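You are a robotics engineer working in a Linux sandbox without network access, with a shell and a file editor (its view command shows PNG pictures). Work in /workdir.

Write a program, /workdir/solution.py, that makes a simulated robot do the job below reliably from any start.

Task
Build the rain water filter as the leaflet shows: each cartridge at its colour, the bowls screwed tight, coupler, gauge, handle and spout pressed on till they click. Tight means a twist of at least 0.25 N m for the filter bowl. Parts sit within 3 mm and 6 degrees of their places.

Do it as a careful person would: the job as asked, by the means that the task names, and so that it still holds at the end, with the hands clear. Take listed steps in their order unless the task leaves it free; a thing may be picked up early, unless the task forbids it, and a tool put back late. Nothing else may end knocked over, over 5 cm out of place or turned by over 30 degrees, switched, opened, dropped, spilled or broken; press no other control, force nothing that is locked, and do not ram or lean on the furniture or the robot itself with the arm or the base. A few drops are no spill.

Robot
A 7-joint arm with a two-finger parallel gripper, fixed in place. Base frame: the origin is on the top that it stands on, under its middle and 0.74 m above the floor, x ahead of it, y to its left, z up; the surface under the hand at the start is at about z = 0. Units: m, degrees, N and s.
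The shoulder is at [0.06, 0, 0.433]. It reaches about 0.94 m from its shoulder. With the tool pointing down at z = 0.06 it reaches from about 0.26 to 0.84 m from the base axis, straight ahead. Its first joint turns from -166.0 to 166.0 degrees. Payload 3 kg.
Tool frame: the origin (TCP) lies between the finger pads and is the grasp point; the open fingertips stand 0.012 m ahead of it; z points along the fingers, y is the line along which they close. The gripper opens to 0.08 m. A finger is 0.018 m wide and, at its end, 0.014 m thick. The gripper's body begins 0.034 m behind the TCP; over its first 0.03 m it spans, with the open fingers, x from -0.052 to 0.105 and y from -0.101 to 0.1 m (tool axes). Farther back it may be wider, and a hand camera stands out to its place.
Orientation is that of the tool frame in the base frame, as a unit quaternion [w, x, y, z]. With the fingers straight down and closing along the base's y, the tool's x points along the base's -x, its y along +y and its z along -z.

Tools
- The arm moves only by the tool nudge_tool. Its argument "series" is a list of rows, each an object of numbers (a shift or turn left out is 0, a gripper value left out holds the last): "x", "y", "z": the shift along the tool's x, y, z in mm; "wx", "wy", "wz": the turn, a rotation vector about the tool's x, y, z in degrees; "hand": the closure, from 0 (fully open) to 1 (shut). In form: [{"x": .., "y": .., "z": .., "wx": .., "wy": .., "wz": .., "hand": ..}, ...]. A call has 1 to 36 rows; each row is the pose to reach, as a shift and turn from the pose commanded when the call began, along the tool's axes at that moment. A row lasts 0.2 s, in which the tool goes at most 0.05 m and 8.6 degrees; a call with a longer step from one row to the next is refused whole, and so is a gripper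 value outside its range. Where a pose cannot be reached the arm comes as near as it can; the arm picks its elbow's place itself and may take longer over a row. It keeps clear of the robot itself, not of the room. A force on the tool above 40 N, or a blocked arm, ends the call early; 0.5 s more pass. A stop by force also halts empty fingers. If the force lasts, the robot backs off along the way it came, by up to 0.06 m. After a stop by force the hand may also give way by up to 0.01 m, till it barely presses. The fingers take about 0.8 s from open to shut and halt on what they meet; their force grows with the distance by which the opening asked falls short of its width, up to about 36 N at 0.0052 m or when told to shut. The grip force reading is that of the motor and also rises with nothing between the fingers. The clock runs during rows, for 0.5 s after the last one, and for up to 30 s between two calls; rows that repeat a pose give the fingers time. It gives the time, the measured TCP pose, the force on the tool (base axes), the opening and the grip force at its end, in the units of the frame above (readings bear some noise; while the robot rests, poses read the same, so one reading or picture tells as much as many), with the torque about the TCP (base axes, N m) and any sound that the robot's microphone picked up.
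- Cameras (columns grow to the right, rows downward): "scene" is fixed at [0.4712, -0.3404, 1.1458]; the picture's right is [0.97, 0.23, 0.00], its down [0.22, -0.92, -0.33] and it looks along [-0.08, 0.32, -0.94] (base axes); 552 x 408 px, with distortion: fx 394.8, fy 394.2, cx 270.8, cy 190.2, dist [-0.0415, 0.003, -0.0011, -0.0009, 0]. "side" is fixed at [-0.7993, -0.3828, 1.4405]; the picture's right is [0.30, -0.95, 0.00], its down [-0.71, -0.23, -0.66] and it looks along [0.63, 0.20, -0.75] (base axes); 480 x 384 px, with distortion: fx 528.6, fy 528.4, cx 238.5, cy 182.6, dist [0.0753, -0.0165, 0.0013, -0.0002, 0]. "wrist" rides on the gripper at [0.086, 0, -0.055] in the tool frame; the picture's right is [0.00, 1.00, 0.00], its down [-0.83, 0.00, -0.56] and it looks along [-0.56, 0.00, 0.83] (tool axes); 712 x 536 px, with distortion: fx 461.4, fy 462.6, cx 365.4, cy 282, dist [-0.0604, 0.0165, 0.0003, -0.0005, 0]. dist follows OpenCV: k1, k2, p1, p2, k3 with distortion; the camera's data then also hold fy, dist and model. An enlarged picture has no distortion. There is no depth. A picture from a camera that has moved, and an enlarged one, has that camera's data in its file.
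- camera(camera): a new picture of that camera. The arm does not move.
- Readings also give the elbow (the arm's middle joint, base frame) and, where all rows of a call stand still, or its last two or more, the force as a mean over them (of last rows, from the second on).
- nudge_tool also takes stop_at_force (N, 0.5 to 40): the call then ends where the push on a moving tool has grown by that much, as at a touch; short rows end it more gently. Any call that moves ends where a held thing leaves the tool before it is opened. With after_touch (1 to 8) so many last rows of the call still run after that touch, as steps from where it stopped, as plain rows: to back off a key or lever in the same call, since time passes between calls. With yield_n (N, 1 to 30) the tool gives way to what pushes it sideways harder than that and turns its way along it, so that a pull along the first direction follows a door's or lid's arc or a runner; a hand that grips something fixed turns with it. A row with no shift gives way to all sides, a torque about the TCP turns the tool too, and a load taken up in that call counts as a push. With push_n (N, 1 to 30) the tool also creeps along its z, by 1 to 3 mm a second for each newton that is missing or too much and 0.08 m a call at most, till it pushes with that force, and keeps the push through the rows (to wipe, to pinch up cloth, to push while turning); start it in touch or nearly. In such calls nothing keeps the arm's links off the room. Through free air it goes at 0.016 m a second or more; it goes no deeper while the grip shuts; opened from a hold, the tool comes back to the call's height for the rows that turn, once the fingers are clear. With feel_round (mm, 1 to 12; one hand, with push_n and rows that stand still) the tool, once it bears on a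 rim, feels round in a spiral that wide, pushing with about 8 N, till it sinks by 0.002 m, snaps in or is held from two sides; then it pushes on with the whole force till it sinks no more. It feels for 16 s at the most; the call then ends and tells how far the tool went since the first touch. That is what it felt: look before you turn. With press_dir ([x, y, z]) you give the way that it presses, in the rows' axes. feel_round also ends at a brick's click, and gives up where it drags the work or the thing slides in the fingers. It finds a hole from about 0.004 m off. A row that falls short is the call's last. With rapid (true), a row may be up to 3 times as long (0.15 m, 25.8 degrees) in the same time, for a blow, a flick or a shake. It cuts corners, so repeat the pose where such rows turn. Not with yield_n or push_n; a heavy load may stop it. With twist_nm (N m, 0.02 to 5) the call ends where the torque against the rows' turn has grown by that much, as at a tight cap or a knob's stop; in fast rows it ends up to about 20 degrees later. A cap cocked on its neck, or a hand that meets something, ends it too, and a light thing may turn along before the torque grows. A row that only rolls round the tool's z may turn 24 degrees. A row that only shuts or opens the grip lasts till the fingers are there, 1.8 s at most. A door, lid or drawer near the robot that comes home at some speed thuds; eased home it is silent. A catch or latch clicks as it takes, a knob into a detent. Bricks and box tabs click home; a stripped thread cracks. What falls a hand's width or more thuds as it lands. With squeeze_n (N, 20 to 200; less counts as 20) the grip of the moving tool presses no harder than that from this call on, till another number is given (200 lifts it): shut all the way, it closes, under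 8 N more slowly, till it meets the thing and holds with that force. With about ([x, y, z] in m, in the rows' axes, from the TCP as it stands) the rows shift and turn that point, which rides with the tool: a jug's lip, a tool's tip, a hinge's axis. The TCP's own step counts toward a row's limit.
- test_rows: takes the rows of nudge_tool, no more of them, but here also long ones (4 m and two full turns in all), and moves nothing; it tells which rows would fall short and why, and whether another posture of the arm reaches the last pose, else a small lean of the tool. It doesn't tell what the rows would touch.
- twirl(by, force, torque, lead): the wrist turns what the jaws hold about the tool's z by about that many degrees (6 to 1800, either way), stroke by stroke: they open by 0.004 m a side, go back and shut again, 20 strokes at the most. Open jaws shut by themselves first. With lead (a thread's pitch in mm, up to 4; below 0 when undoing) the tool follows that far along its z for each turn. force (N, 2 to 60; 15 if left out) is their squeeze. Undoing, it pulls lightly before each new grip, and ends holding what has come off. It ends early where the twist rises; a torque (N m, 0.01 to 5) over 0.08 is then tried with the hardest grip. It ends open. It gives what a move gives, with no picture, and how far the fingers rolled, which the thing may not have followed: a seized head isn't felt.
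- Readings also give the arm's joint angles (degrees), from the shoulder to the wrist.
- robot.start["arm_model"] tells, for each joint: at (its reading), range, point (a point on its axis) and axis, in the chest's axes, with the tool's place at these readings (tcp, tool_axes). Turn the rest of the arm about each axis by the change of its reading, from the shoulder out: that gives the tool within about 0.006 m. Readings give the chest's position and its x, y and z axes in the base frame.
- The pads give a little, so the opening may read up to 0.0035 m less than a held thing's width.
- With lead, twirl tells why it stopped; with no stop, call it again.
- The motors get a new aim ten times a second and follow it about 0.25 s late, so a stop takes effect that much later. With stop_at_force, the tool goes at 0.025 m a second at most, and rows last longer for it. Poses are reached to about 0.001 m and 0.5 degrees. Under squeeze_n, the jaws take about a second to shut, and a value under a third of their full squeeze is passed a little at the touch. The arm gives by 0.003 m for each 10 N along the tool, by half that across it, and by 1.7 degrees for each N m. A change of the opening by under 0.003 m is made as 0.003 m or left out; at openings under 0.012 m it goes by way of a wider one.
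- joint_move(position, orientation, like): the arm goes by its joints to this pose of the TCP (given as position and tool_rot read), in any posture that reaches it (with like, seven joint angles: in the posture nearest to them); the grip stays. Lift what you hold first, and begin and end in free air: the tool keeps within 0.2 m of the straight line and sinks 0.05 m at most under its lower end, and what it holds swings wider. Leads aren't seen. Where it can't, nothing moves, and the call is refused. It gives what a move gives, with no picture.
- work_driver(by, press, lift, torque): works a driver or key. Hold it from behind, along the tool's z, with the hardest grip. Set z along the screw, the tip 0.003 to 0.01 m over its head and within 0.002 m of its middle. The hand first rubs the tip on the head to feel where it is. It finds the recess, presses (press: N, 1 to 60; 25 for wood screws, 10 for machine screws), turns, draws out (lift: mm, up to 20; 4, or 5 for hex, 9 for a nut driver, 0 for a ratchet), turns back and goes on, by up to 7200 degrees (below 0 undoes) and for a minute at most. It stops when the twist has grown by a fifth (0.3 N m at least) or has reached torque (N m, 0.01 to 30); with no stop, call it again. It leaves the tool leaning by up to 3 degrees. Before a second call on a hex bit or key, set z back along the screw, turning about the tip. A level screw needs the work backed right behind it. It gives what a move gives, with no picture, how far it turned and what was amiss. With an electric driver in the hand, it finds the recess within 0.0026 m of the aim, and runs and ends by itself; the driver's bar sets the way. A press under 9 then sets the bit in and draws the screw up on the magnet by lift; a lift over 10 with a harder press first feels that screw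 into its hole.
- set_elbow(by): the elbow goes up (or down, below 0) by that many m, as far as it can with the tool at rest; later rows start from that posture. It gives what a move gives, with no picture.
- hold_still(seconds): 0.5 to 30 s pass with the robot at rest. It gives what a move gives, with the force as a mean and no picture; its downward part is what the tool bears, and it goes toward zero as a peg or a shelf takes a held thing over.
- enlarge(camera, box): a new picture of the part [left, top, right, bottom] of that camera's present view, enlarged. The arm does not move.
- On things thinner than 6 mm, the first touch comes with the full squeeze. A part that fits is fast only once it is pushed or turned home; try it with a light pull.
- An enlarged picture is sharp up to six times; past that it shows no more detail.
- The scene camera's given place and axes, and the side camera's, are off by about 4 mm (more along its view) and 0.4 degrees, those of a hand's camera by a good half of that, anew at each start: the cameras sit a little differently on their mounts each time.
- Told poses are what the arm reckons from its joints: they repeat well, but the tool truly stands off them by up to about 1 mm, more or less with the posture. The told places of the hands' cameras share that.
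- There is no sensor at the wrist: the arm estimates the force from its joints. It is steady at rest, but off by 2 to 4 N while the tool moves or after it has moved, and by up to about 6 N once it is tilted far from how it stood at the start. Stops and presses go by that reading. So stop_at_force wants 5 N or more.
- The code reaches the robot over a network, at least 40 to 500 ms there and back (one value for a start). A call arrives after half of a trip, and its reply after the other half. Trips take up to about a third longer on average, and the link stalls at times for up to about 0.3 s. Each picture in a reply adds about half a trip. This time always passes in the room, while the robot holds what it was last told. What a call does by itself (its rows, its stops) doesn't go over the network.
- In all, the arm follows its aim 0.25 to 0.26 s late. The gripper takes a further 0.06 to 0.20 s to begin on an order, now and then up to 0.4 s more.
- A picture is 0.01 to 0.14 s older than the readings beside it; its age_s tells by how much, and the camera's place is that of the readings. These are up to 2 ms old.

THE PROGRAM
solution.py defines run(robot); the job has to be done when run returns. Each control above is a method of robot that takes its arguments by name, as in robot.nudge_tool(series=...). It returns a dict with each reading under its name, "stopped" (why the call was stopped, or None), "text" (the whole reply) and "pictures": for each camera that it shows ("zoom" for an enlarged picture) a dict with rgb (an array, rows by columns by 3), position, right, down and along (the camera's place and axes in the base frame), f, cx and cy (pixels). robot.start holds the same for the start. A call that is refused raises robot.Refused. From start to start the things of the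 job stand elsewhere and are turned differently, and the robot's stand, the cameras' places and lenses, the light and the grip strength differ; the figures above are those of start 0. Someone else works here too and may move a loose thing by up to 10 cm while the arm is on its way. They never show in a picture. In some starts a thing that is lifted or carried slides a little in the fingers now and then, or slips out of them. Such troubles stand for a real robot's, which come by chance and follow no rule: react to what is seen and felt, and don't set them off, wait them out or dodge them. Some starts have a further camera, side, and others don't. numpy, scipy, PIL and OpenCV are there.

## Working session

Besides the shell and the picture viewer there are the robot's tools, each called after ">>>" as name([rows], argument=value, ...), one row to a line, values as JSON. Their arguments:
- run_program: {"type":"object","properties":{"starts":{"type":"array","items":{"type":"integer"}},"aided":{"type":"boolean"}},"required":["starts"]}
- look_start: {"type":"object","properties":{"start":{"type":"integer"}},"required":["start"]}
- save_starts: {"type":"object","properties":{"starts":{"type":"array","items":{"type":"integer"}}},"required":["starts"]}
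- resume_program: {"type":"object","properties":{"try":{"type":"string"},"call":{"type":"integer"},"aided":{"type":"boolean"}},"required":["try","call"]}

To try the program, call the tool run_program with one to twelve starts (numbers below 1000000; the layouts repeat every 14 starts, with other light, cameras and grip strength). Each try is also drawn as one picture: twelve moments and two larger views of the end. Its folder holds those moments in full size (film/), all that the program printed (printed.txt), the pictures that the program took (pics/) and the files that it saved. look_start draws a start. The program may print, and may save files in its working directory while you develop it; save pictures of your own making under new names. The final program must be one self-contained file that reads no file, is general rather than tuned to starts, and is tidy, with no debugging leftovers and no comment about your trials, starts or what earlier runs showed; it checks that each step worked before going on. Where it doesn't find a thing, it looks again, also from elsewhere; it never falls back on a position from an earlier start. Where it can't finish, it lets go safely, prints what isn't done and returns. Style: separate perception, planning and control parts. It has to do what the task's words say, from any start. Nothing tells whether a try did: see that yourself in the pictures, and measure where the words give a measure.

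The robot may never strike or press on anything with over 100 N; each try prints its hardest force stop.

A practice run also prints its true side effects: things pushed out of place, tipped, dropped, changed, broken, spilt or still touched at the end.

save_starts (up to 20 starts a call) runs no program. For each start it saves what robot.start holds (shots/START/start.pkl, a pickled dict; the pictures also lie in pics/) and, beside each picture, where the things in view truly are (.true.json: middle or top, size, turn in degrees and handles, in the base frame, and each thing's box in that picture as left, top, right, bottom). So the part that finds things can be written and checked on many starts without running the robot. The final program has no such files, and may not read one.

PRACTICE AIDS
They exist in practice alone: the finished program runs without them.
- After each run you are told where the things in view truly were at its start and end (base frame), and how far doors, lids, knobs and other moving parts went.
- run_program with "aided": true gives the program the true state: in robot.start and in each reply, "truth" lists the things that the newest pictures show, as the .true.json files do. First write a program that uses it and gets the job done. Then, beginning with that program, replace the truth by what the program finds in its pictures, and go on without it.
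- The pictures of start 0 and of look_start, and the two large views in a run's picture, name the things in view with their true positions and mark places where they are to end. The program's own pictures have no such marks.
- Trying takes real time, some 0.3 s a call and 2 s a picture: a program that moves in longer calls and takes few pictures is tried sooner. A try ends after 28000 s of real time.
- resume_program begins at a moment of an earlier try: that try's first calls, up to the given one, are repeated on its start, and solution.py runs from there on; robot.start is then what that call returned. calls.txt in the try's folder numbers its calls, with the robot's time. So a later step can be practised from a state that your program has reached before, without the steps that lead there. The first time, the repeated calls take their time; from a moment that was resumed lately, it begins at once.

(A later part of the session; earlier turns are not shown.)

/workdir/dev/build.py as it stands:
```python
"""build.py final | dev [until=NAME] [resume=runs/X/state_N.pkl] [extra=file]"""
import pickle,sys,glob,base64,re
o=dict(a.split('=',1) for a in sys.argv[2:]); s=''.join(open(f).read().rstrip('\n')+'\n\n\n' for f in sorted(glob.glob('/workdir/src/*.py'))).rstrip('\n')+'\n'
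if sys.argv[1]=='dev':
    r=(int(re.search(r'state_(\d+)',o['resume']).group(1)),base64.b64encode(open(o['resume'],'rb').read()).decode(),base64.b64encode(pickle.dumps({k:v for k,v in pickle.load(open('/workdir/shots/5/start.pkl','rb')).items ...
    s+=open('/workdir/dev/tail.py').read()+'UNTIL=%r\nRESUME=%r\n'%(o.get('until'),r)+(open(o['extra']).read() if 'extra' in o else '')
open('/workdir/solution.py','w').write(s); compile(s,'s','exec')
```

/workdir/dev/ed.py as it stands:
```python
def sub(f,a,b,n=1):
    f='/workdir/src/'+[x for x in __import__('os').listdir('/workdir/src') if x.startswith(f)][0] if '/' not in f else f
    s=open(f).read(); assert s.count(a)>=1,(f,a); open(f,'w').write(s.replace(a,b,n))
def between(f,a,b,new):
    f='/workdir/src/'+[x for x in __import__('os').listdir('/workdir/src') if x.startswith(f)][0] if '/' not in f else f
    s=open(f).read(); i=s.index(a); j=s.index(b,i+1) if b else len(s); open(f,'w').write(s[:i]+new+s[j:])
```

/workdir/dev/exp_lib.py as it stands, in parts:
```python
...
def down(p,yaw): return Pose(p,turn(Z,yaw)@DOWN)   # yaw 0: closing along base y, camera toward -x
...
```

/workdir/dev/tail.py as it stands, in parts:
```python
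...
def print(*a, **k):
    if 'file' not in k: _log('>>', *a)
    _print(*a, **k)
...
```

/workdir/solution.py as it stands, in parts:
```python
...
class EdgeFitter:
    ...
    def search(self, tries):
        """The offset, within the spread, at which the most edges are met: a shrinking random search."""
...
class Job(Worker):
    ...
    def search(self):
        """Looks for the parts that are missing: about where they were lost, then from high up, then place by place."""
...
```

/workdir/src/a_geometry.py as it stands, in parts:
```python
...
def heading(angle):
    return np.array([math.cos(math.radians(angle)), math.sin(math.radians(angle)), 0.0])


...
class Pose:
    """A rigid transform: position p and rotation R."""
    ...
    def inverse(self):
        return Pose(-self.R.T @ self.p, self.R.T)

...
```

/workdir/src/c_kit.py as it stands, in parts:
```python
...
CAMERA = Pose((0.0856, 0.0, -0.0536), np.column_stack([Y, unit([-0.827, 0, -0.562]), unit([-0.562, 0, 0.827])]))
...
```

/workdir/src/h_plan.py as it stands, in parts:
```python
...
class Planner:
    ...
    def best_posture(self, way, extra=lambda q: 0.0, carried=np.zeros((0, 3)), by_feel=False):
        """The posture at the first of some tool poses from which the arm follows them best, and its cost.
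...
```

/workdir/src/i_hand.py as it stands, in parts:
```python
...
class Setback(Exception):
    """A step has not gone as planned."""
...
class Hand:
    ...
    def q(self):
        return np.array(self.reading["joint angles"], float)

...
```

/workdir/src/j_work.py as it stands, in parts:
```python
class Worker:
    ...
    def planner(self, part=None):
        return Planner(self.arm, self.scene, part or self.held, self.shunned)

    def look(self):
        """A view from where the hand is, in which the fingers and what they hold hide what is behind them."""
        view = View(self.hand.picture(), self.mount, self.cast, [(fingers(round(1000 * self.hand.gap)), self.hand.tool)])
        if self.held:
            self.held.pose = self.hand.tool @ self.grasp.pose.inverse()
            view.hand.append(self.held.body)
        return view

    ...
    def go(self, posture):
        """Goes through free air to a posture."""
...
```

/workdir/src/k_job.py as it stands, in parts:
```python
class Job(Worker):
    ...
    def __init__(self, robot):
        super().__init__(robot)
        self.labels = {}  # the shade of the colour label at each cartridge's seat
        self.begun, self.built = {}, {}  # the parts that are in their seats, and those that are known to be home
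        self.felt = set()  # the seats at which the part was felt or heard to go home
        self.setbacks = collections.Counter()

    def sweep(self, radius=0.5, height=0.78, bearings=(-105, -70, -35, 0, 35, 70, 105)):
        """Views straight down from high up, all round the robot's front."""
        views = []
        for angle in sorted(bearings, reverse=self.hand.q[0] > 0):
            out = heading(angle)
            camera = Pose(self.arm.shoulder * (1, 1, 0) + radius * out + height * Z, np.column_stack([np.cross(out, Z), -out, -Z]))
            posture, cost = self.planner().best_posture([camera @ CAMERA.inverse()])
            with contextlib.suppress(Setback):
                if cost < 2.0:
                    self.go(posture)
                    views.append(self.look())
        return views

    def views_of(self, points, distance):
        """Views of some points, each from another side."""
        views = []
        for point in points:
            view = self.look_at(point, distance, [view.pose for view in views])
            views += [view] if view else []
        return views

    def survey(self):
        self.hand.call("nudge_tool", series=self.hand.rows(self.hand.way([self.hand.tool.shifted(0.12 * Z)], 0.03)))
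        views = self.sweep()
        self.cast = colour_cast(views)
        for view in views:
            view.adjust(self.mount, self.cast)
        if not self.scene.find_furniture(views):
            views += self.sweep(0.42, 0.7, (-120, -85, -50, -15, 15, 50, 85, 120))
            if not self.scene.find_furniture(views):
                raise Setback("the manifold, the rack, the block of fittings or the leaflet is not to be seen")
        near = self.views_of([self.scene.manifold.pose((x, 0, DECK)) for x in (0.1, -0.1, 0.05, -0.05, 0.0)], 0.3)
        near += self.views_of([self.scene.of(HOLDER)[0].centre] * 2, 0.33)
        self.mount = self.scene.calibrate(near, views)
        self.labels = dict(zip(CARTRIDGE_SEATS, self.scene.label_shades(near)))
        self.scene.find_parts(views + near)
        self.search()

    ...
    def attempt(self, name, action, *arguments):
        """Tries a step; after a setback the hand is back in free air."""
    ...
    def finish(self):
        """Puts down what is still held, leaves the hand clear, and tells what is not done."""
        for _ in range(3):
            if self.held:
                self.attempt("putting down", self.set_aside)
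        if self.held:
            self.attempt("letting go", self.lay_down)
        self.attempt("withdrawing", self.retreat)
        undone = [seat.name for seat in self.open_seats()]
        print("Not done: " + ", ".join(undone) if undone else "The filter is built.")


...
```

View /tmp/m.png

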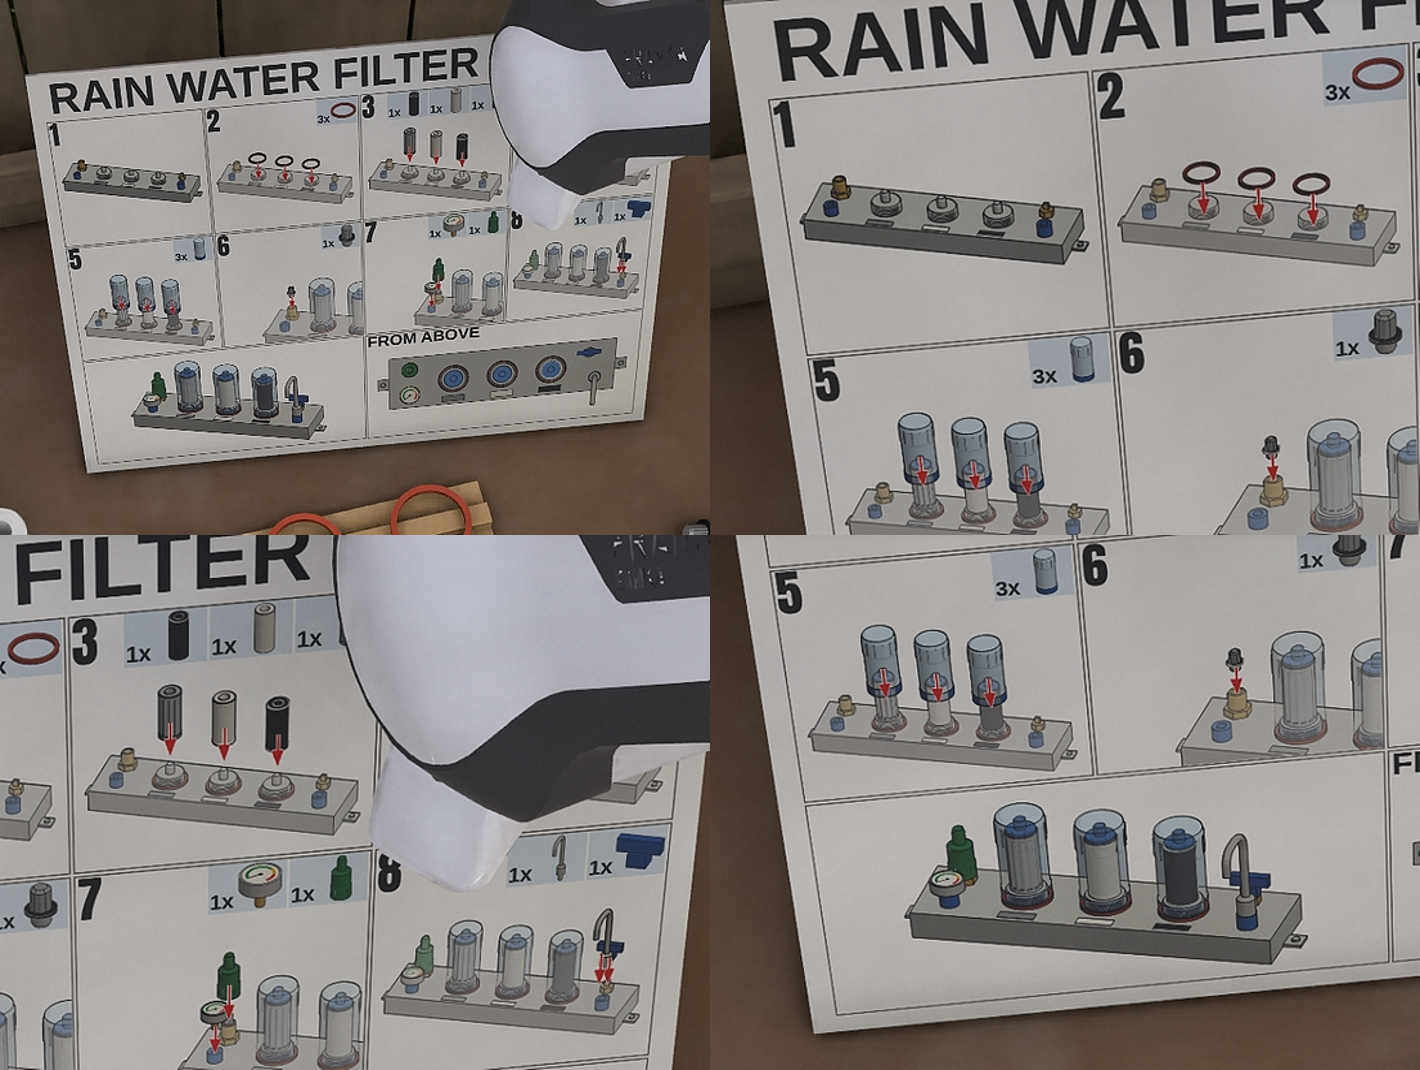

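```bash
cd /workdir && cat > /tmp/e1.py <<'EOF'
exec(open('dev/ed.py').read())
sub('k','''        self.attempt("withdrawing", self.retreat)
''','''        self.attempt("withdrawing", self.retreat)
        self.attempt("withdrawing", self.go, self.first_posture)
''')
sub('k','''        self.labels = {}  # the shade''','''        self.first_posture = self.hand.q
        self.labels = {}  # the shade''')
EOF
python /tmp/e1.py; python - <<'EOF'
import pickle
for i in range(14):
    s=pickle.load(open(f'/workdir/shots/{i}/start.pkl','rb')); print(i,[round(x,2) for x in s['position']],[round(x) for x in s['joint angles']],end=' | ')
EOF
echo; cat src/a_geometry.py | sed -n '1,/^class Arm/p'; cat src/b_solids.py
```

```text
0 [0.43, 0.31, 0.36] [36, -6, 3, 137, 0, 49, 39] | 1 [0.48, 0.03, 0.29] [1, -9, 3, 152, 1, 37, 3] | 2 [0.28, 0.42, 0.36] [58, -8, 3, 138, 1, 50, 61] | 3 [0.52, 0.02, 0.37] [1, -10, 2, 140, 1, 50, 3] | 4 [0.43, 0.22, 0.37] [29, -15, 2, 145, 1, 50, 30] | 5 [0.38, 0.3, 0.35] [40, -12, 2, 145, 1, 47, 42] | 6 [0.43, -0.27, 0.29] [-36, -2, 0, 144, 0, 38, -36] | 7 [0.55, 0.07, 0.28] [8, 5, 1, 137, 0, 38, 8] | 8 [0.42, 0.34, 0.29] [43, 4, 0, 138, 0, 39, 44] | 9 [0.24, 0.43, 0.35] [65, -8, 2, 141, 0, 47, 67] | 10 [0.43, -0.22, 0.36] [12, -20, -42, 145, -17, 51, -17] | 11 [0.43, -0.22, 0.34] [14, -17, -44, 146, -16, 47, -18] | 12 [0.48, -0.04, 0.3] [10, -8, -15, 150, -4, 38, -2] | 13 [0.36, 0.33, 0.27] [46, -2, 1, 148, 0, 34, 48] | 
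"""Builds the rain water filter of the leaflet with a 7-joint arm and its hand camera.

The file has five parts: geometry, the kit's shapes, perception, planning and control.
Lengths are metres and angles degrees unless a name says otherwise.
"""
import collections
import contextlib
import copy
import functools
import itertools
import math

import cv2
import numpy as np
from scipy import ndimage
from scipy.sparse import coo_matrix
from scipy.sparse.csgraph import dijkstra
from scipy.spatial.transform import Rotation

# ======================================================================================
# Geometry: poses and the arm's kinematics
# ======================================================================================

X, Y, Z = np.eye(3)


def unit(v):
    v = np.asarray(v, float)
    return v / np.maximum(np.linalg.norm(v, axis=-1, keepdims=True), 1e-12)


def wrap(angle):
    return (angle + 180.0) % 360.0 - 180.0


def heading(angle):
    return np.array([math.cos(math.radians(angle)), math.sin(math.radians(angle)), 0.0])


def bearing(v):
    return math.degrees(math.atan2(v[1], v[0]))


def angle_between(a, b):
    return math.degrees(math.acos(np.clip(unit(a) @ unit(b), -1.0, 1.0)))


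def turn(axis, angle):
    return Rotation.from_rotvec(unit(axis) * angle, degrees=True).as_matrix()


def turn_onto(a, b):
    """The least rotation that takes direction a to direction b."""
    axis = np.cross(a, b)
    if np.linalg.norm(axis) < 1e-9:
        return np.eye(3) if np.dot(a, b) > 0 else turn(axes_about(a)[:, 0], 180.0)
    return turn(axis, angle_between(a, b))


def axes_about(z, x=None):
    """A rotation with the given z axis, and its x axis as near to x as it can be."""
    z = unit(z)
    if x is None:
        x = X if abs(z[0]) < 0.9 else Y
    x = unit(x - z * (z @ x))
    return np.column_stack([x, np.cross(z, x), z])


def rotation_vector(matrix):
    return Rotation.from_matrix(matrix).as_rotvec(degrees=True)


class Pose:
    """A rigid transform: position p and rotation R."""

    def __init__(self, p=(0.0, 0.0, 0.0), R=None):
        self.p = np.array(p, float)
        self.R = np.eye(3) if R is None else np.array(R, float)

    def __matmul__(self, other):
        return Pose(self.p + self.R @ other.p, self.R @ other.R)

    def __call__(self, points):
        return np.asarray(points, float) @ self.R.T + self.p

    @property
    def axis(self):
        return self.R[:, 2]

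    def inverse(self):
        return Pose(-self.R.T @ self.p, self.R.T)

    def shifted(self, by):
        return Pose(self.p + by, self.R)

    def ahead(self, by):
        return self.shifted(self.axis * by)

    def turned(self, rotation, about):
        return Pose(about + rotation @ (self.p - about), rotation @ self.R)

    def towards(self, other, share):
        vector = rotation_vector(self.R.T @ other.R) * share
        return Pose(self.p + (other.p - self.p) * share,
                    self.R @ Rotation.from_rotvec(vector, degrees=True).as_matrix())

    def line_to(self, other, length, angle):
        """Evenly spaced poses on the straight way to another, this one left out."""
        distance, turned = self.gap_to(other)
        count = int(max(distance / length, turned / angle)) + 1
        return [self.towards(other, (step + 1) / count) for step in range(count)]

    def gap_to(self, other):
        """Distance and angle to another pose."""
        return (float(np.linalg.norm(other.p - self.p)),
                float(np.linalg.norm(rotation_vector(self.R.T @ other.R))))

    def quaternion(self):
        x, y, z, w = Rotation.from_matrix(self.R).as_quat()
        return [float(w), float(x), float(y), float(z)]

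    @staticmethod
    def of_reading(reading):
        w, x, y, z = reading["tool_rot"]
        return Pose(reading["position"], Rotation.from_quat([x, y, z, w]).as_matrix())


class Arm:
# ======================================================================================
# Shapes: solids that know their surface, their distance field and their visible edges
# ======================================================================================

PLAIN, GLASS, BLUE, GREEN, RED, BRASS, WOOD, TABLE = range(8)


def line_points(a, b, spacing):
    """Points along a line, with its direction at each."""
    count = max(2, int(np.linalg.norm(b - a) / spacing))
    share = (np.arange(count)[:, None] + 0.5) / count
    return a + (b - a) * share, np.tile(unit(b - a), (count, 1))


def steps(start, end, spacing):
    """Evenly spaced values or points from start to end, both included."""
    return np.linspace(start, end, int(np.linalg.norm(np.subtract(end, start)) / spacing) + 2)


def circle(radius, spacing):
    """Level unit vectors, about a spacing apart on a circle."""
    angle = np.linspace(0, 2 * np.pi, max(8, int(2 * np.pi * radius / spacing)), False)
    return np.column_stack([np.cos(angle), np.sin(angle), 0 * angle])


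def joined(pieces):
    return tuple(np.concatenate(arrays) for arrays in zip(*pieces))


class Lathe:
    """A solid of revolution about an upright axis; its outline is given as (r, z) in mm."""

    CELL = 0.00025

    def __init__(self, outline, paint=PLAIN, at=(0, 0, 0), smooth=()):
        self.outline = np.array(outline, float) / 1000
        self.paint, self.at = paint, np.array(at, float) / 1000
        self.smooth = smooth  # corners of the outline that show no edge
        self.radius = self.outline[:, 0].max()
        self.bottom, self.top = self.outline[:, 1].min(), self.outline[:, 1].max()
        self.bounds = self.at + [[-self.radius, -self.radius, self.bottom],
                                 [self.radius, self.radius, self.top]]
        self.sides = [(a, b) for a, b in zip(self.outline, np.roll(self.outline, -1, 0)) if a[0] or b[0]]

    def _field(self):
        r, z = np.meshgrid(np.arange(0, self.radius + 2 * self.CELL, self.CELL),
                           np.arange(self.bottom - self.CELL, self.top + 2 * self.CELL, self.CELL))
        nearest, inside = np.full(r.shape, 1.0), np.zeros(r.shape, bool)
        for (r0, z0), (r1, z1) in self.sides:
            share = np.clip(((r - r0) * (r1 - r0) + (z - z0) * (z1 - z0))
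                            / ((r1 - r0) ** 2 + (z1 - z0) ** 2), 0, 1)
            nearest = np.minimum(nearest, np.hypot(r - r0 - share * (r1 - r0), z - z0 - share * (z1 - z0)))
            if z0 != z1:
                inside ^= ((z0 > z) != (z1 > z)) & (r < r0 + (z - z0) * (r1 - r0) / (z1 - z0))
        return np.where(inside, -nearest, nearest)

    def distance(self, points):
        local = points - self.at
        column = np.hypot(local[..., 0], local[..., 1]) / self.CELL
        row = (local[..., 2] - self.bottom) / self.CELL + 1
        near_column = np.minimum(column, self._field.shape[1] - 1)
        near_row = np.clip(row, 0, self._field.shape[0] - 1)
        field = self._field[(near_row + 0.5).astype(int), (near_column + 0.5).astype(int)]
        beyond = np.hypot(column - near_column, row - near_row) * self.CELL
        return np.where(beyond > 0, np.hypot(field, beyond), field)

    def surface(self, spacing):
        pieces = []
        for a, b in self.sides:
            along = unit(b - a)
            for r, z in steps(a, b, spacing)[:-1]:
                out = circle(r, spacing)[:None if r else 1]
                pieces.append((self.at + out * r + Z * z, out * along[1] - Z * along[0]))
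        return joined(pieces)

    def edges(self, eye, spacing):
        eye = eye - self.at
        found = []
        for index, (r, z) in enumerate(self.outline):
            if r > 0 and index not in self.smooth:
                out = circle(r, spacing)
                found.append((out * r + Z * z, np.cross(Z, out)))
        for (r0, z0), (r1, z1) in self.sides:
            if z1 - z0 < 0.0015 or min(r0, r1) == 0:
                continue
            cosine = (r0 + (r1 - r0) / (z1 - z0) * (eye[2] - z0)) / max(np.hypot(*eye[:2]), 1e-6)
            for side in (-1, 1) if abs(cosine) < 1 else ():
                out = heading(bearing(eye) + side * math.degrees(math.acos(cosine)))
                found.append(line_points(out * r0 + Z * z0, out * r1 + Z * z1, spacing))
        return [(points + self.at, tangents) for points, tangents in found]


class Block:
    """A box between two corners (mm), with edges rounded to the given radius."""

    def __init__(self, low, high, paint=PLAIN, rounding=0.0):
        self.bounds = np.sort(np.array([low, high], float), axis=0) / 1000
        self.paint, self.rounding = paint, rounding / 1000
        self.centre = self.bounds.mean(0)
        self.half = (self.bounds[1] - self.bounds[0]) / 2 - self.rounding

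    def distance(self, points):
        beyond = np.abs(points - self.centre) - self.half
        outside = np.maximum(beyond, 0)
        return np.sqrt((outside * outside).sum(-1)) + np.minimum(beyond.max(-1), 0) - self.rounding

    def surface(self, spacing):
        pieces = []
        for axis, end in itertools.product(range(3), (0, 1)):
            lines = [steps(low, high, spacing) for low, high in self.bounds.T]
            lines[axis] = self.bounds[end, axis]
            points = np.stack(np.meshgrid(*lines), -1).reshape(-1, 3)
            pieces.append((points, np.tile(np.eye(3)[axis] * (2 * end - 1), (len(points), 1))))
        return joined(pieces)

    def edges(self, eye, spacing):
        found = []
        for along, signs in itertools.product(range(3), itertools.product((-1, 1), repeat=2)):
            out = np.insert(np.array(signs, float), along, 0.0)
            way = np.eye(3)[along]
            middle = self.centre + out * self.half
            normal = unit(np.cross(way, eye - middle))
            normal *= np.sign(normal @ out)
            if (normal * out < 0).any():
                if self.rounding > 0:
                    continue
                normal = unit(out)
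            middle = middle + normal * self.rounding
            found.append(line_points(middle - way * self.half, middle + way * self.half, spacing))
        return found


class Rod:
    """A straight round rod between two points (mm)."""

    def __init__(self, start, end, radius, paint=PLAIN):
        self.start, self.end = np.array([start, end], float) / 1000
        self.radius, self.paint = radius / 1000, paint
        self.bounds = np.sort([self.start, self.end], axis=0) + [[-self.radius], [self.radius]]

    def distance(self, points):
        span = self.end - self.start
        share = np.clip((points - self.start) @ span / (span @ span), 0, 1)
        return np.linalg.norm(points - self.start - share[..., None] * span, axis=-1) - self.radius

    def surface(self, spacing):
        out = circle(self.radius, spacing) @ axes_about(self.end - self.start).T
        return joined([(middle + out * self.radius, out) for middle in steps(self.start, self.end, spacing)])

    def edges(self, eye, spacing):
        out = unit(np.cross(self.end - self.start, eye - self.start)) * self.radius
        return [line_points(self.start + side, self.end + side, spacing) for side in (out, -out)]


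class Leaning:
    """A solid that is given in a frame of its own."""

    def __init__(self, solid, pose):
        self.solid, self.pose, self.paint = solid, pose, solid.paint
        corners = pose(list(itertools.product(*solid.bounds.T)))
        self.bounds = np.array([corners.min(0), corners.max(0)])

    def distance(self, points):
        return self.solid.distance(self.pose.inverse()(points))

    def surface(self, spacing):
        points, normals = self.solid.surface(spacing)
        return self.pose(points), normals @ self.pose.R.T

    def edges(self, eye, spacing):
        return [(self.pose(points), tangents @ self.pose.R.T)
                for points, tangents in self.solid.edges(self.pose.inverse()(eye), spacing)]


class Shape:
    """A rigid body: solids whose edges are looked for, and solids that are only in the way."""

    def __init__(self, *seen, unseen=()):
        self.seen, self.solids = list(seen), list(seen) + list(unseen)
        corners = np.concatenate([solid.bounds for solid in self.solids])
        self.bounds = np.array([corners.min(0), corners.max(0)])
        self.centre, self.corners = self.bounds.mean(0), np.array(list(itertools.product(*self.bounds.T)))
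        self.size = np.linalg.norm(self.bounds[1] - self.centre)

    def distance(self, points):
        return np.min([solid.distance(points) for solid in self.solids], axis=0)

    @functools.cache
    def surface(self, spacing):
        """Points on the outside, with the normal and the paint at each."""
        pieces = [(*solid.surface(spacing), solid.paint) for solid in self.solids]
        points, normals, paints = joined([(p, n, np.full(len(p), paint)) for p, n, paint in pieces])
        bare = self.distance(points + 0.001 * normals) > 0
        return points[bare], normals[bare], paints[bare]

    def points(self, spacing):
        return self.surface(spacing)[0]

    def hulls(self):
        """For each solid, its paint and some points that span it."""
        return [(solid.paint, solid.surface(np.ptp(solid.bounds, axis=0).max() / 6)[0]) for solid in self.solids]

    def edges(self, eye, spacing):
        return joined([edge for solid in self.seen for edge in solid.edges(eye, spacing)])

    def hides(self, points, eye, skin=-0.0003):
        """Which of the points lie behind this body for the eye (all in the body's frame)."""
        hidden = np.zeros(len(points), bool)
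        rays = eye - points
        rays[np.abs(rays) < 1e-9] = 1e-9
        for solid in self.solids:
            grown = solid.bounds + np.array([[-1], [1]]) * max(skin, 0)
            cuts = (grown[:, None] - points) / rays
            enter, leave = np.maximum(cuts.min(0).max(1), 0), np.minimum(cuts.max(0).min(1), 1)
            crossing = np.flatnonzero((enter < leave) & ~hidden)
            if len(crossing):
                share = enter[crossing, None] + np.outer((leave - enter)[crossing], np.linspace(0, 1, 40) ** 1.5)
                samples = points[crossing, None] + share[..., None] * rays[crossing, None]
                hidden[crossing] = solid.distance(samples).min(1) < skin
        return hidden
```

```bash
cd /workdir && cat > /tmp/e1.py <<'EOF'
exec(open('dev/ed.py').read())
sub('k','''        self.attempt("withdrawing", self.go, self.first_posture)
''','''        self.attempt("withdrawing", self.rise, 0.0)
''')
sub('k','''        self.first_posture = self.hand.q
''','')
between('k','    def sweep(self, radius','    def views_of','''    def rise(self, angle, radius=0.5, height=0.78):
        """Takes the camera high over the table at a bearing, where it looks straight down."""
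        out = heading(angle)
        camera = Pose(self.arm.shoulder * (1, 1, 0) + radius * out + height * Z, np.column_stack([np.cross(out, Z), -out, -Z]))
        posture, cost = self.planner().best_posture([camera @ CAMERA.inverse()])
        if cost >= 2.0:
            raise Setback("the arm cannot get up there")
        self.go(posture)

    def sweep(self, bearings=(-105, -70, -35, 0, 35, 70, 105), **circuit):
        """Views from high up, all round the robot's front."""
        views = []
        for angle in sorted(bearings, reverse=self.hand.q[0] > 0):
            with contextlib.suppress(Setback):
                self.rise(angle, **circuit)
                views.append(self.look())
        return views

''')
sub('k','self.sweep(0.42, 0.7, (-120, -85, -50, -15, 15, 50, 85, 120))','self.sweep((-120, -85, -50, -15, 15, 50, 85, 120), radius=0.42, height=0.7)')
EOF
python /tmp/e1.py; sed -n '/def rise/,/def survey/p' src/k_job.py | grep -n "def "; grep -n "sweep" dev/tail.py; sed -n '/^class Scene/,$p' src/g_scene.py
```

```text
1:    def rise(self, angle, radius=0.5, height=0.78):
10:    def sweep(self, bearings=(-105, -70, -35, 0, 35, 70, 105), **circuit):
19:    def views_of(self, points, distance):
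27:    def survey(self):
class Scene:
    """What is known of the table and of the things on it."""

    FURNITURE = {MANIFOLD: DECK, HOLDER: HOLDER_TOP, RACK: 0.01, BOARD: 0.002}
    PLAIN_TO_SEE, SURE, LIKELY = 0.62, 0.5, 0.38  # shares of edges that are met

    def __init__(self):
        self.things, self.table = [Thing(STAND, Pose(), fixed=True)], None
        self.lost_at, self.mishaps = [], 0  # where parts have been lost, and how many in all
        self.sockets = {}  # for a kind of part, its hole in the block of fittings
        self.random = np.random.default_rng(0)

    def of(self, kind):
        return [thing for thing in self.things if thing.kind is kind]

    @property
    def manifold(self):
        return self.of(MANIFOLD)[0]

    def missing(self):
        return [kind for kind, count in PARTS.items() if len(self.of(kind)) < count]

    def lose(self, part, place):
        self.things.remove(part)
        self.lost_at.append(place)
        self.mishaps += 1

    def with_things(self, more):
        scene = copy.copy(self)
        scene.things = self.things + more
        return scene

    def covers(self, views, but=()):
        return [Cover(view, [thing for thing in self.things if thing not in but], self.table) for view in views]

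    def screens(self, point, but=()):
        """The bodies that may hide something at a point."""
        return [thing.body for thing in self.things if thing not in but
                and np.linalg.norm(thing.centre - point) < thing.kind.shape.size + 0.15]

    def on_table(self, points, slack):
        """Which points lie over the table, clear of its edge and near enough to matter."""
        local = (points - self.table.mean(0)) @ unit(self.table[[1, 3]] - self.table[0]).T
        return (np.abs(local) < TABLE_TOP[2, :2] - 0.01 + slack).all(1) & (np.hypot(*points.T[:2]) < 1.1)

    def level(self, points):
        """The height of the top that things at these points would rest on."""
        heights = np.zeros(len(points))
        for kind, top in ((RACK, RACK_TOP), (HOLDER, HOLDER_TOP), (MANIFOLD, DECK)):
            for thing in self.of(kind):
                heights[(np.abs(thing.pose.inverse()(points)) < kind.shape.bounds[1])[:, :2].all(1)] = top
        return heights

    def holes(self, kind):
        """The upright poses that the block of fittings and the manifold offer a part."""
        places = [holder.pose @ Pose((HOLDER_PITCH * x, HOLDER_PITCH * y, HOLDER_TOP - kind.stem))
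                  for holder in self.of(HOLDER) for x, y in itertools.product((-1, 0, 1), repeat=2)]
        places += [(self.manifold.pose @ seat.pose).shifted(Z * height) for step in LEAFLET for seat in step
                   for height in steps(0, seat.depth, 0.009) if seat.kind is kind and self.manifold.fixed and self.mishaps]
        return [place @ Pose(R=turn(Z, yaw)) for place in places for yaw in range(0, 1 if kind.round else 360, 15)]

    def find_furniture(self, views):
        """Finds the table and the big things, and brings the views into line with them."""
        if self.table is None:
            self.table = Plan(self.covers(views), 0.0).table_corners()
        self.things = [thing for thing in self.things if thing.fixed or thing.kind in PARTS]
        for kind, height in self.FURNITURE.items():
            if not self.of(kind):
                score, pose = Plan(self.covers(views), height).match(kind)
                spread = doubt(np.array([0.025, 0.025, 0]) * kind.shape.size, (0, 0, 2))
                fit = max((EdgeFitter(views, kind.shape, pose @ Pose(R=turn(Z, yaw)), spread).run(800)
                           for yaw in (0, 180)), key=lambda fit: fit.support)
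                if score > 0.3 and fit.support > 0.25:
                    self.things.append(Thing(kind, fit.pose))
        fit_mount(views, [thing for thing in self.things if thing.kind in self.FURNITURE], doubt(0, (0.01, 0.2, 0.2)))
        return all(map(self.of, self.FURNITURE))

    def candidates(self, views, kind, allowed, known=(), keep=12, leaning=False):
        """Fits of a kind that the views suggest, the best first. Known things are those that are looked for anew."""
        seeds = self.holes(kind) + [thing.pose for thing in known]
        seeds = [pose for pose in seeds if allowed(pose(kind.shape.centre)[None], 0.0)[0]]
        search = PaintSearch(kind, self.covers(views, known), self.random)
        found = search.run(kind.rests, allowed, self.level, seeds, keep)
        poses = [pose for score, pose in found if score > 0.25]
        for centre in [pose(kind.shape.centre) for pose in poses if kind is PLUG]:
            if all(pose.axis[2] < 0.99 or np.linalg.norm(pose(kind.shape.centre) - centre) > 0.01 for pose in poses):
                poses.append(search.polish(Pose([*centre[:2], *self.level(centre[None])]))[1])
        fits = [self.fit_resting(views, kind, pose, known) for pose in poses]
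        if leaning and all(fit.support < self.PLAIN_TO_SEE for fit in fits):
            found = found[:3] + search.run(kind.leanings, allowed, self.level, [], 5, 6000)[:3]
            fits += [self.fit_leaning(views, kind, pose, known)
                     for pose in [thing.pose for thing in known] + [pose for score, pose in found if score > 0.15]]
        return sorted((fit for fit in fits if fit.support > self.LIKELY), key=lambda fit: -(
            fit.support + 0.5 * search.score(fit.pose)[0] + 0.1 * (fit.pose.axis[2] > 0.99 or kind.leans(fit.pose))))

    def settled(self, kind, pose):
        """A pose, brought to rest on the top beneath it or in a hole of that, if it nearly does."""
        over = pose(kind.shape.points(kind.shape.size / 20))[:, 2].min() - self.level(pose(kind.shape.centre)[None])[0]
        over = min(over, over + kind.stem, key=abs)
        return pose.shifted(-Z * over) if abs(over) < 0.004 else pose

    def fit_resting(self, views, kind, pose, known=(), tries=200):
        """A fit near a pose. One that is a rest of the part stays so."""
        if kind.leans(pose):
            spread = doubt(0.002, 3)
        else:
            pose = self.settled(kind, pose)
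            spread = doubt((0.002, 0.002, 0.0003), (0.5, 0.5, 4) if abs(pose.axis[2]) < 0.99 else (0, 0, 4 * (not kind.round)))
        return EdgeFitter(views, kind.shape, pose, spread, screens=self.screens(pose.p, known)).run(tries)

    def fit_leaning(self, views, kind, pose, known=()):
        """A fit, about a pose, of a part that may lean on something. Its freedom counts against it."""
        frame = Pose(pose(kind.shape.centre), axes_about(pose(kind.shape.centre) - views[-1].pose.p))
        spread = doubt((0.0025, 0.0025, 0.008), 12)
        fit = EdgeFitter(views, kind.shape, pose, spread, frame, self.screens(pose.p, known)).run(6000)
        sunk = fit.pose(kind.shape.points(kind.shape.size / 20))[:, 2].min() < -0.004
        return Fit(fit.pose, fit.support - 0.12 if kind.leans(fit.pose) and not sunk else 0.0)

    def overlaps(self, kind, pose, but=()):
        points = pose(kind.shape.points(kind.shape.size / 6))
        return any((shape.distance(other.inverse()(points)) < -0.003).mean() > 0.03 or
                   (shape is kind.shape and np.linalg.norm(other(shape.centre) - pose(shape.centre)) < 0.02)
                   for shape, other in self.screens(pose.p, but) if shape is not HOLDER.shape)

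    def find_parts(self, views):
        """Adds the missing parts that the views show: first the plain cases, then the doubtful ones."""
        for least, leaning in ((self.SURE, False), (self.SURE, False), (self.LIKELY, False), (self.SURE, True)):
            for kind in self.missing():
                for fit in self.candidates(views, kind, self.on_table, leaning=leaning):
                    if kind in self.missing() and fit.support > least and not self.overlaps(kind, fit.pose):
                        part = Thing(kind, fit.pose)
                        part.doubtful = (fit.support < self.SURE + 0.05 or kind is CARTRIDGE or leaning
                                         or sum(self.shows(view, part) for view in views) < 2)
                        self.things.append(part)
                        self.study(views, part)

    def note_socket(self, part):
        """Remembers the hole in which the gauge or the spout stands: they do not stand well anywhere else."""
        if part.kind in (GAUGE, SPOUT) and part.pose.axis[2] > 0.99 and part.pose.p[2] < HOLDER_TOP - 0.008:
            if self.level(part.pose.p[None])[0] == HOLDER_TOP:
                self.sockets[part.kind] = Pose(part.pose.p)

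    def study(self, views, thing):
        """Notes what a part's shape does not tell: a cartridge's shade, and how the gauge's dial is turned."""
        self.note_socket(thing)
        if thing.kind is CARTRIDGE:
            thing.shade = self.shade(views, thing)
        if thing.kind is GAUGE:
            for view in sorted(views, key=lambda view: -view.pixel_size(thing.centre)):
                thing.pose = dial_turned(view, thing.pose, self.screens(thing.centre, [thing]))

    def shows(self, view, thing):
        """Whether most of a thing would be in a view."""
        points = thing.pose(thing.kind.shape.points(thing.kind.shape.size / 4))
        return view.visible(points, self.screens(thing.centre, [thing])).mean() > 0.5

    def in_sight(self, camera, thing):
        """Whether a thing lies near the middle of the picture of a camera at a pose."""
        return angle_between(camera.axis, thing.centre - camera.p) < 24

    def find_again(self, views, part, thorough):
        """The pose of a part near where it was, or None. A thorough look also tries other ways for it to lie."""
        kind, centre = part.kind, part.centre
        fit = self.fit_resting(views, kind, part.pose, [part])
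        if thorough or fit.support < self.SURE:
            fits = [other for other in self.candidates(views, kind, lambda points, slack: np.linalg.norm(
                points - centre, axis=1) < 0.03 + slack, [part], 6, True) if not self.overlaps(kind, other.pose, [part])]
            if fits and fits[0].support > fit.support + (0.2 if fit.support > self.PLAIN_TO_SEE else 0.05):
                fit = fits[0]
        if fit.support < self.LIKELY:
            return None
        if kind is GAUGE:
            pose = Pose(fit.pose.p, turn_onto(part.pose.axis, fit.pose.axis) @ part.pose.R)
            return dial_turned(views[-1], pose, self.screens(centre, [part]))
        return kind.nearest(fit.pose, part.pose) if kind.round else fit.pose

    def confirm(self, view, part):
        """Keeps or drops a doubtful part by a near view of its place."""
        if self.shows(view, part):
            pose, part.doubtful = self.find_again([view], part, True), False
            if pose is None:
                self.things.remove(part)
            else:
                part.pose = pose
                self.study([view], part)

    def refresh(self, views):
        """Drops the loose parts that the views show to be gone, and adds those that they show anew."""
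        for thing in [thing for thing in self.things if thing.kind in PARTS and not thing.fixed]:
            showing = [view for view in views if self.shows(view, thing)]
            if showing and self.fit_resting(showing, thing.kind, thing.pose, [thing]).support < 0.3:
                self.things.remove(thing)
        self.find_parts(views)

    def calibrate(self, near, far):
        """The camera's mount, from near views of the furniture; all views and the furniture are set right with it."""
        mount, furniture = Pose(), [thing for thing in self.things if thing.kind in self.FURNITURE]
        for view in near + far:
            view.adjust(mount, view.cast)
        self.manifold.pose = EdgeFitter(near, *self.manifold.body, doubt((0.004, 0.004, 0), (0, 0, 0.7))).run().pose
        mount = fit_mount(near, [self.manifold], doubt(0.003, 0.4))
        for view in near + far:
            view.adjust(mount, view.cast)
        for thing in furniture:
            if thing is not self.manifold:
                thing.pose = EdgeFitter(near + far, *thing.body, doubt((0.004, 0.004, 0), (0, 0, 1.5))).run().pose
        self.manifold.fixed = True
        return mount

    def correction(self, views, thing, point, held=None):
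        """The small move that takes a fixed thing, about a point, to where near views show it."""
        spread = doubt((0.001, 0.001, 0.0005), 0.15 if thing.kind is MANIFOLD else (0.7, 0.7, 0))
        screens = [other.body for other in self.things if other not in (thing, held) and other.fixed and other.kind in PARTS]
        fit = EdgeFitter(views, *thing.body, spread, Pose(point), screens).run(400)
        return fit.pose @ thing.pose.inverse() if fit.support > 0.25 else Pose()

    def height_at(self, view, part, place, depth):
        """How far above its place a view shows a part to sit, or None if it is not there."""
        place = self.correction([view], self.manifold, place.p) @ place
        screens = [(shape, pose.shifted(-0.0015 * Z)) for shape, pose in self.screens(place.p, [part])]
        spread = doubt((0.0005, 0.0005, 0.002), (1.0, 1.0, 0 if part.kind.round else 3))
        fits = [EdgeFitter([view], part.kind.shape, place.shifted(Z * height), spread, screens=screens, least_seen=0.25).run(300)
                for height in steps(0, depth, 0.006)]
        heights = [float((fit.pose(part.kind.shape.centre) - place(part.kind.shape.centre))[2]) for fit in fits]
        support, height = max(((fit.support, height) for fit, height in zip(fits, heights)),
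                              key=lambda pair: pair[0] - 4 * abs(pair[1]))
        return height if support > self.LIKELY else None

    def shade(self, views, thing):
        """How bright the side of a cartridge is, against the table about it."""
        points, normals, _ = thing.kind.shape.surface(0.004)
        side = normals[:, :2] @ np.ones(2) != 0
        side &= (points * normals).sum(1) > 0.015
        points, normals = thing.pose(points[side]), normals[side] @ thing.pose.R.T
        shades = []
        for view in views:
            own = brightness(view, points[(unit(view.pose.p - points) * normals).sum(1) > 0.15])
            table = np.log(view.rgb[view.paints[TABLE] > 150].mean(-1) + 8.0)
            if len(own) and len(table):
                shades += list(own - np.median(table))
        return np.median(shades) if shades else 0.0

    def label_shades(self, views):
        """How bright the colour label at each boss is, against the deck beside it."""
        patch = np.array([(x, y, DECK) for x in steps(-0.016, 0.016, 0.004) for y in (-0.002, 0.0, 0.002)])
        shades = []
        for x in BOSS_X:
            pairs = [[brightness(view, self.manifold.pose(patch + (x + shift, LABEL_Y, 0))) for shift in (0, 0.047)]
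                     for view in views]
            shades.append(np.median([np.median(label) - np.median(deck) for label, deck in pairs if len(label) and len(deck)]))
        return shades
```

```bash
cd /workdir && cat > dev/lint.py <<'EOF'
import ast,re,collections,sys
src=open('/workdir/solution.py').read(); tree=ast.parse(src)
words=collections.Counter(re.findall(r'[A-Za-z_]\w*',re.sub(r'""".*?"""|#.*','',src,flags=re.S*0)))
names=set()
for n in ast.walk(tree):
    if isinstance(n,(ast.FunctionDef,ast.ClassDef)): names.add(n.name)
    if isinstance(n,ast.Name) and isinstance(n.ctx,ast.Store): names.add(n.id)
    if isinstance(n,ast.Attribute) and isinstance(n.ctx,ast.Store): names.add(n.attr)
    if isinstance(n,ast.alias): names.add((n.asname or n.name).split('.')[0])
print('once:',sorted(n for n in names if words[n]<2))
for f in ast.walk(tree):
    if isinstance(f,ast.FunctionDef):
        st={n.id for n in ast.walk(f) if isinstance(n,ast.Name) and isinstance(n.ctx,ast.Store)}|{a.arg for a in f.args.args}
        ld={n.id for n in ast.walk(f) if isinstance(n,ast.Name) and isinstance(n.ctx,ast.Load)}
        un=st-ld-{'_','self'}
        if un: print('unused in',f.name,un)
L=[len(l) for l in src.splitlines()]
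print(len(L),'lines; >120:',sum(l>120 for l in L),'>130:',sum(l>130 for l in L),'max',max(L))
print([l.strip() for l in src.splitlines() if re.search(r'\b(trial|start \d|layout|run \d|debug|TODO|truth|open\()',l)])
EOF
python dev/build.py final && python dev/lint.py; python dev/build.py dev
```

```text
once: ['BOSS_TOP', 'SPIGOT_TOP', '__call__', '__matmul__']
2885 lines; >120: 49 >130: 7 max 137
[]
```

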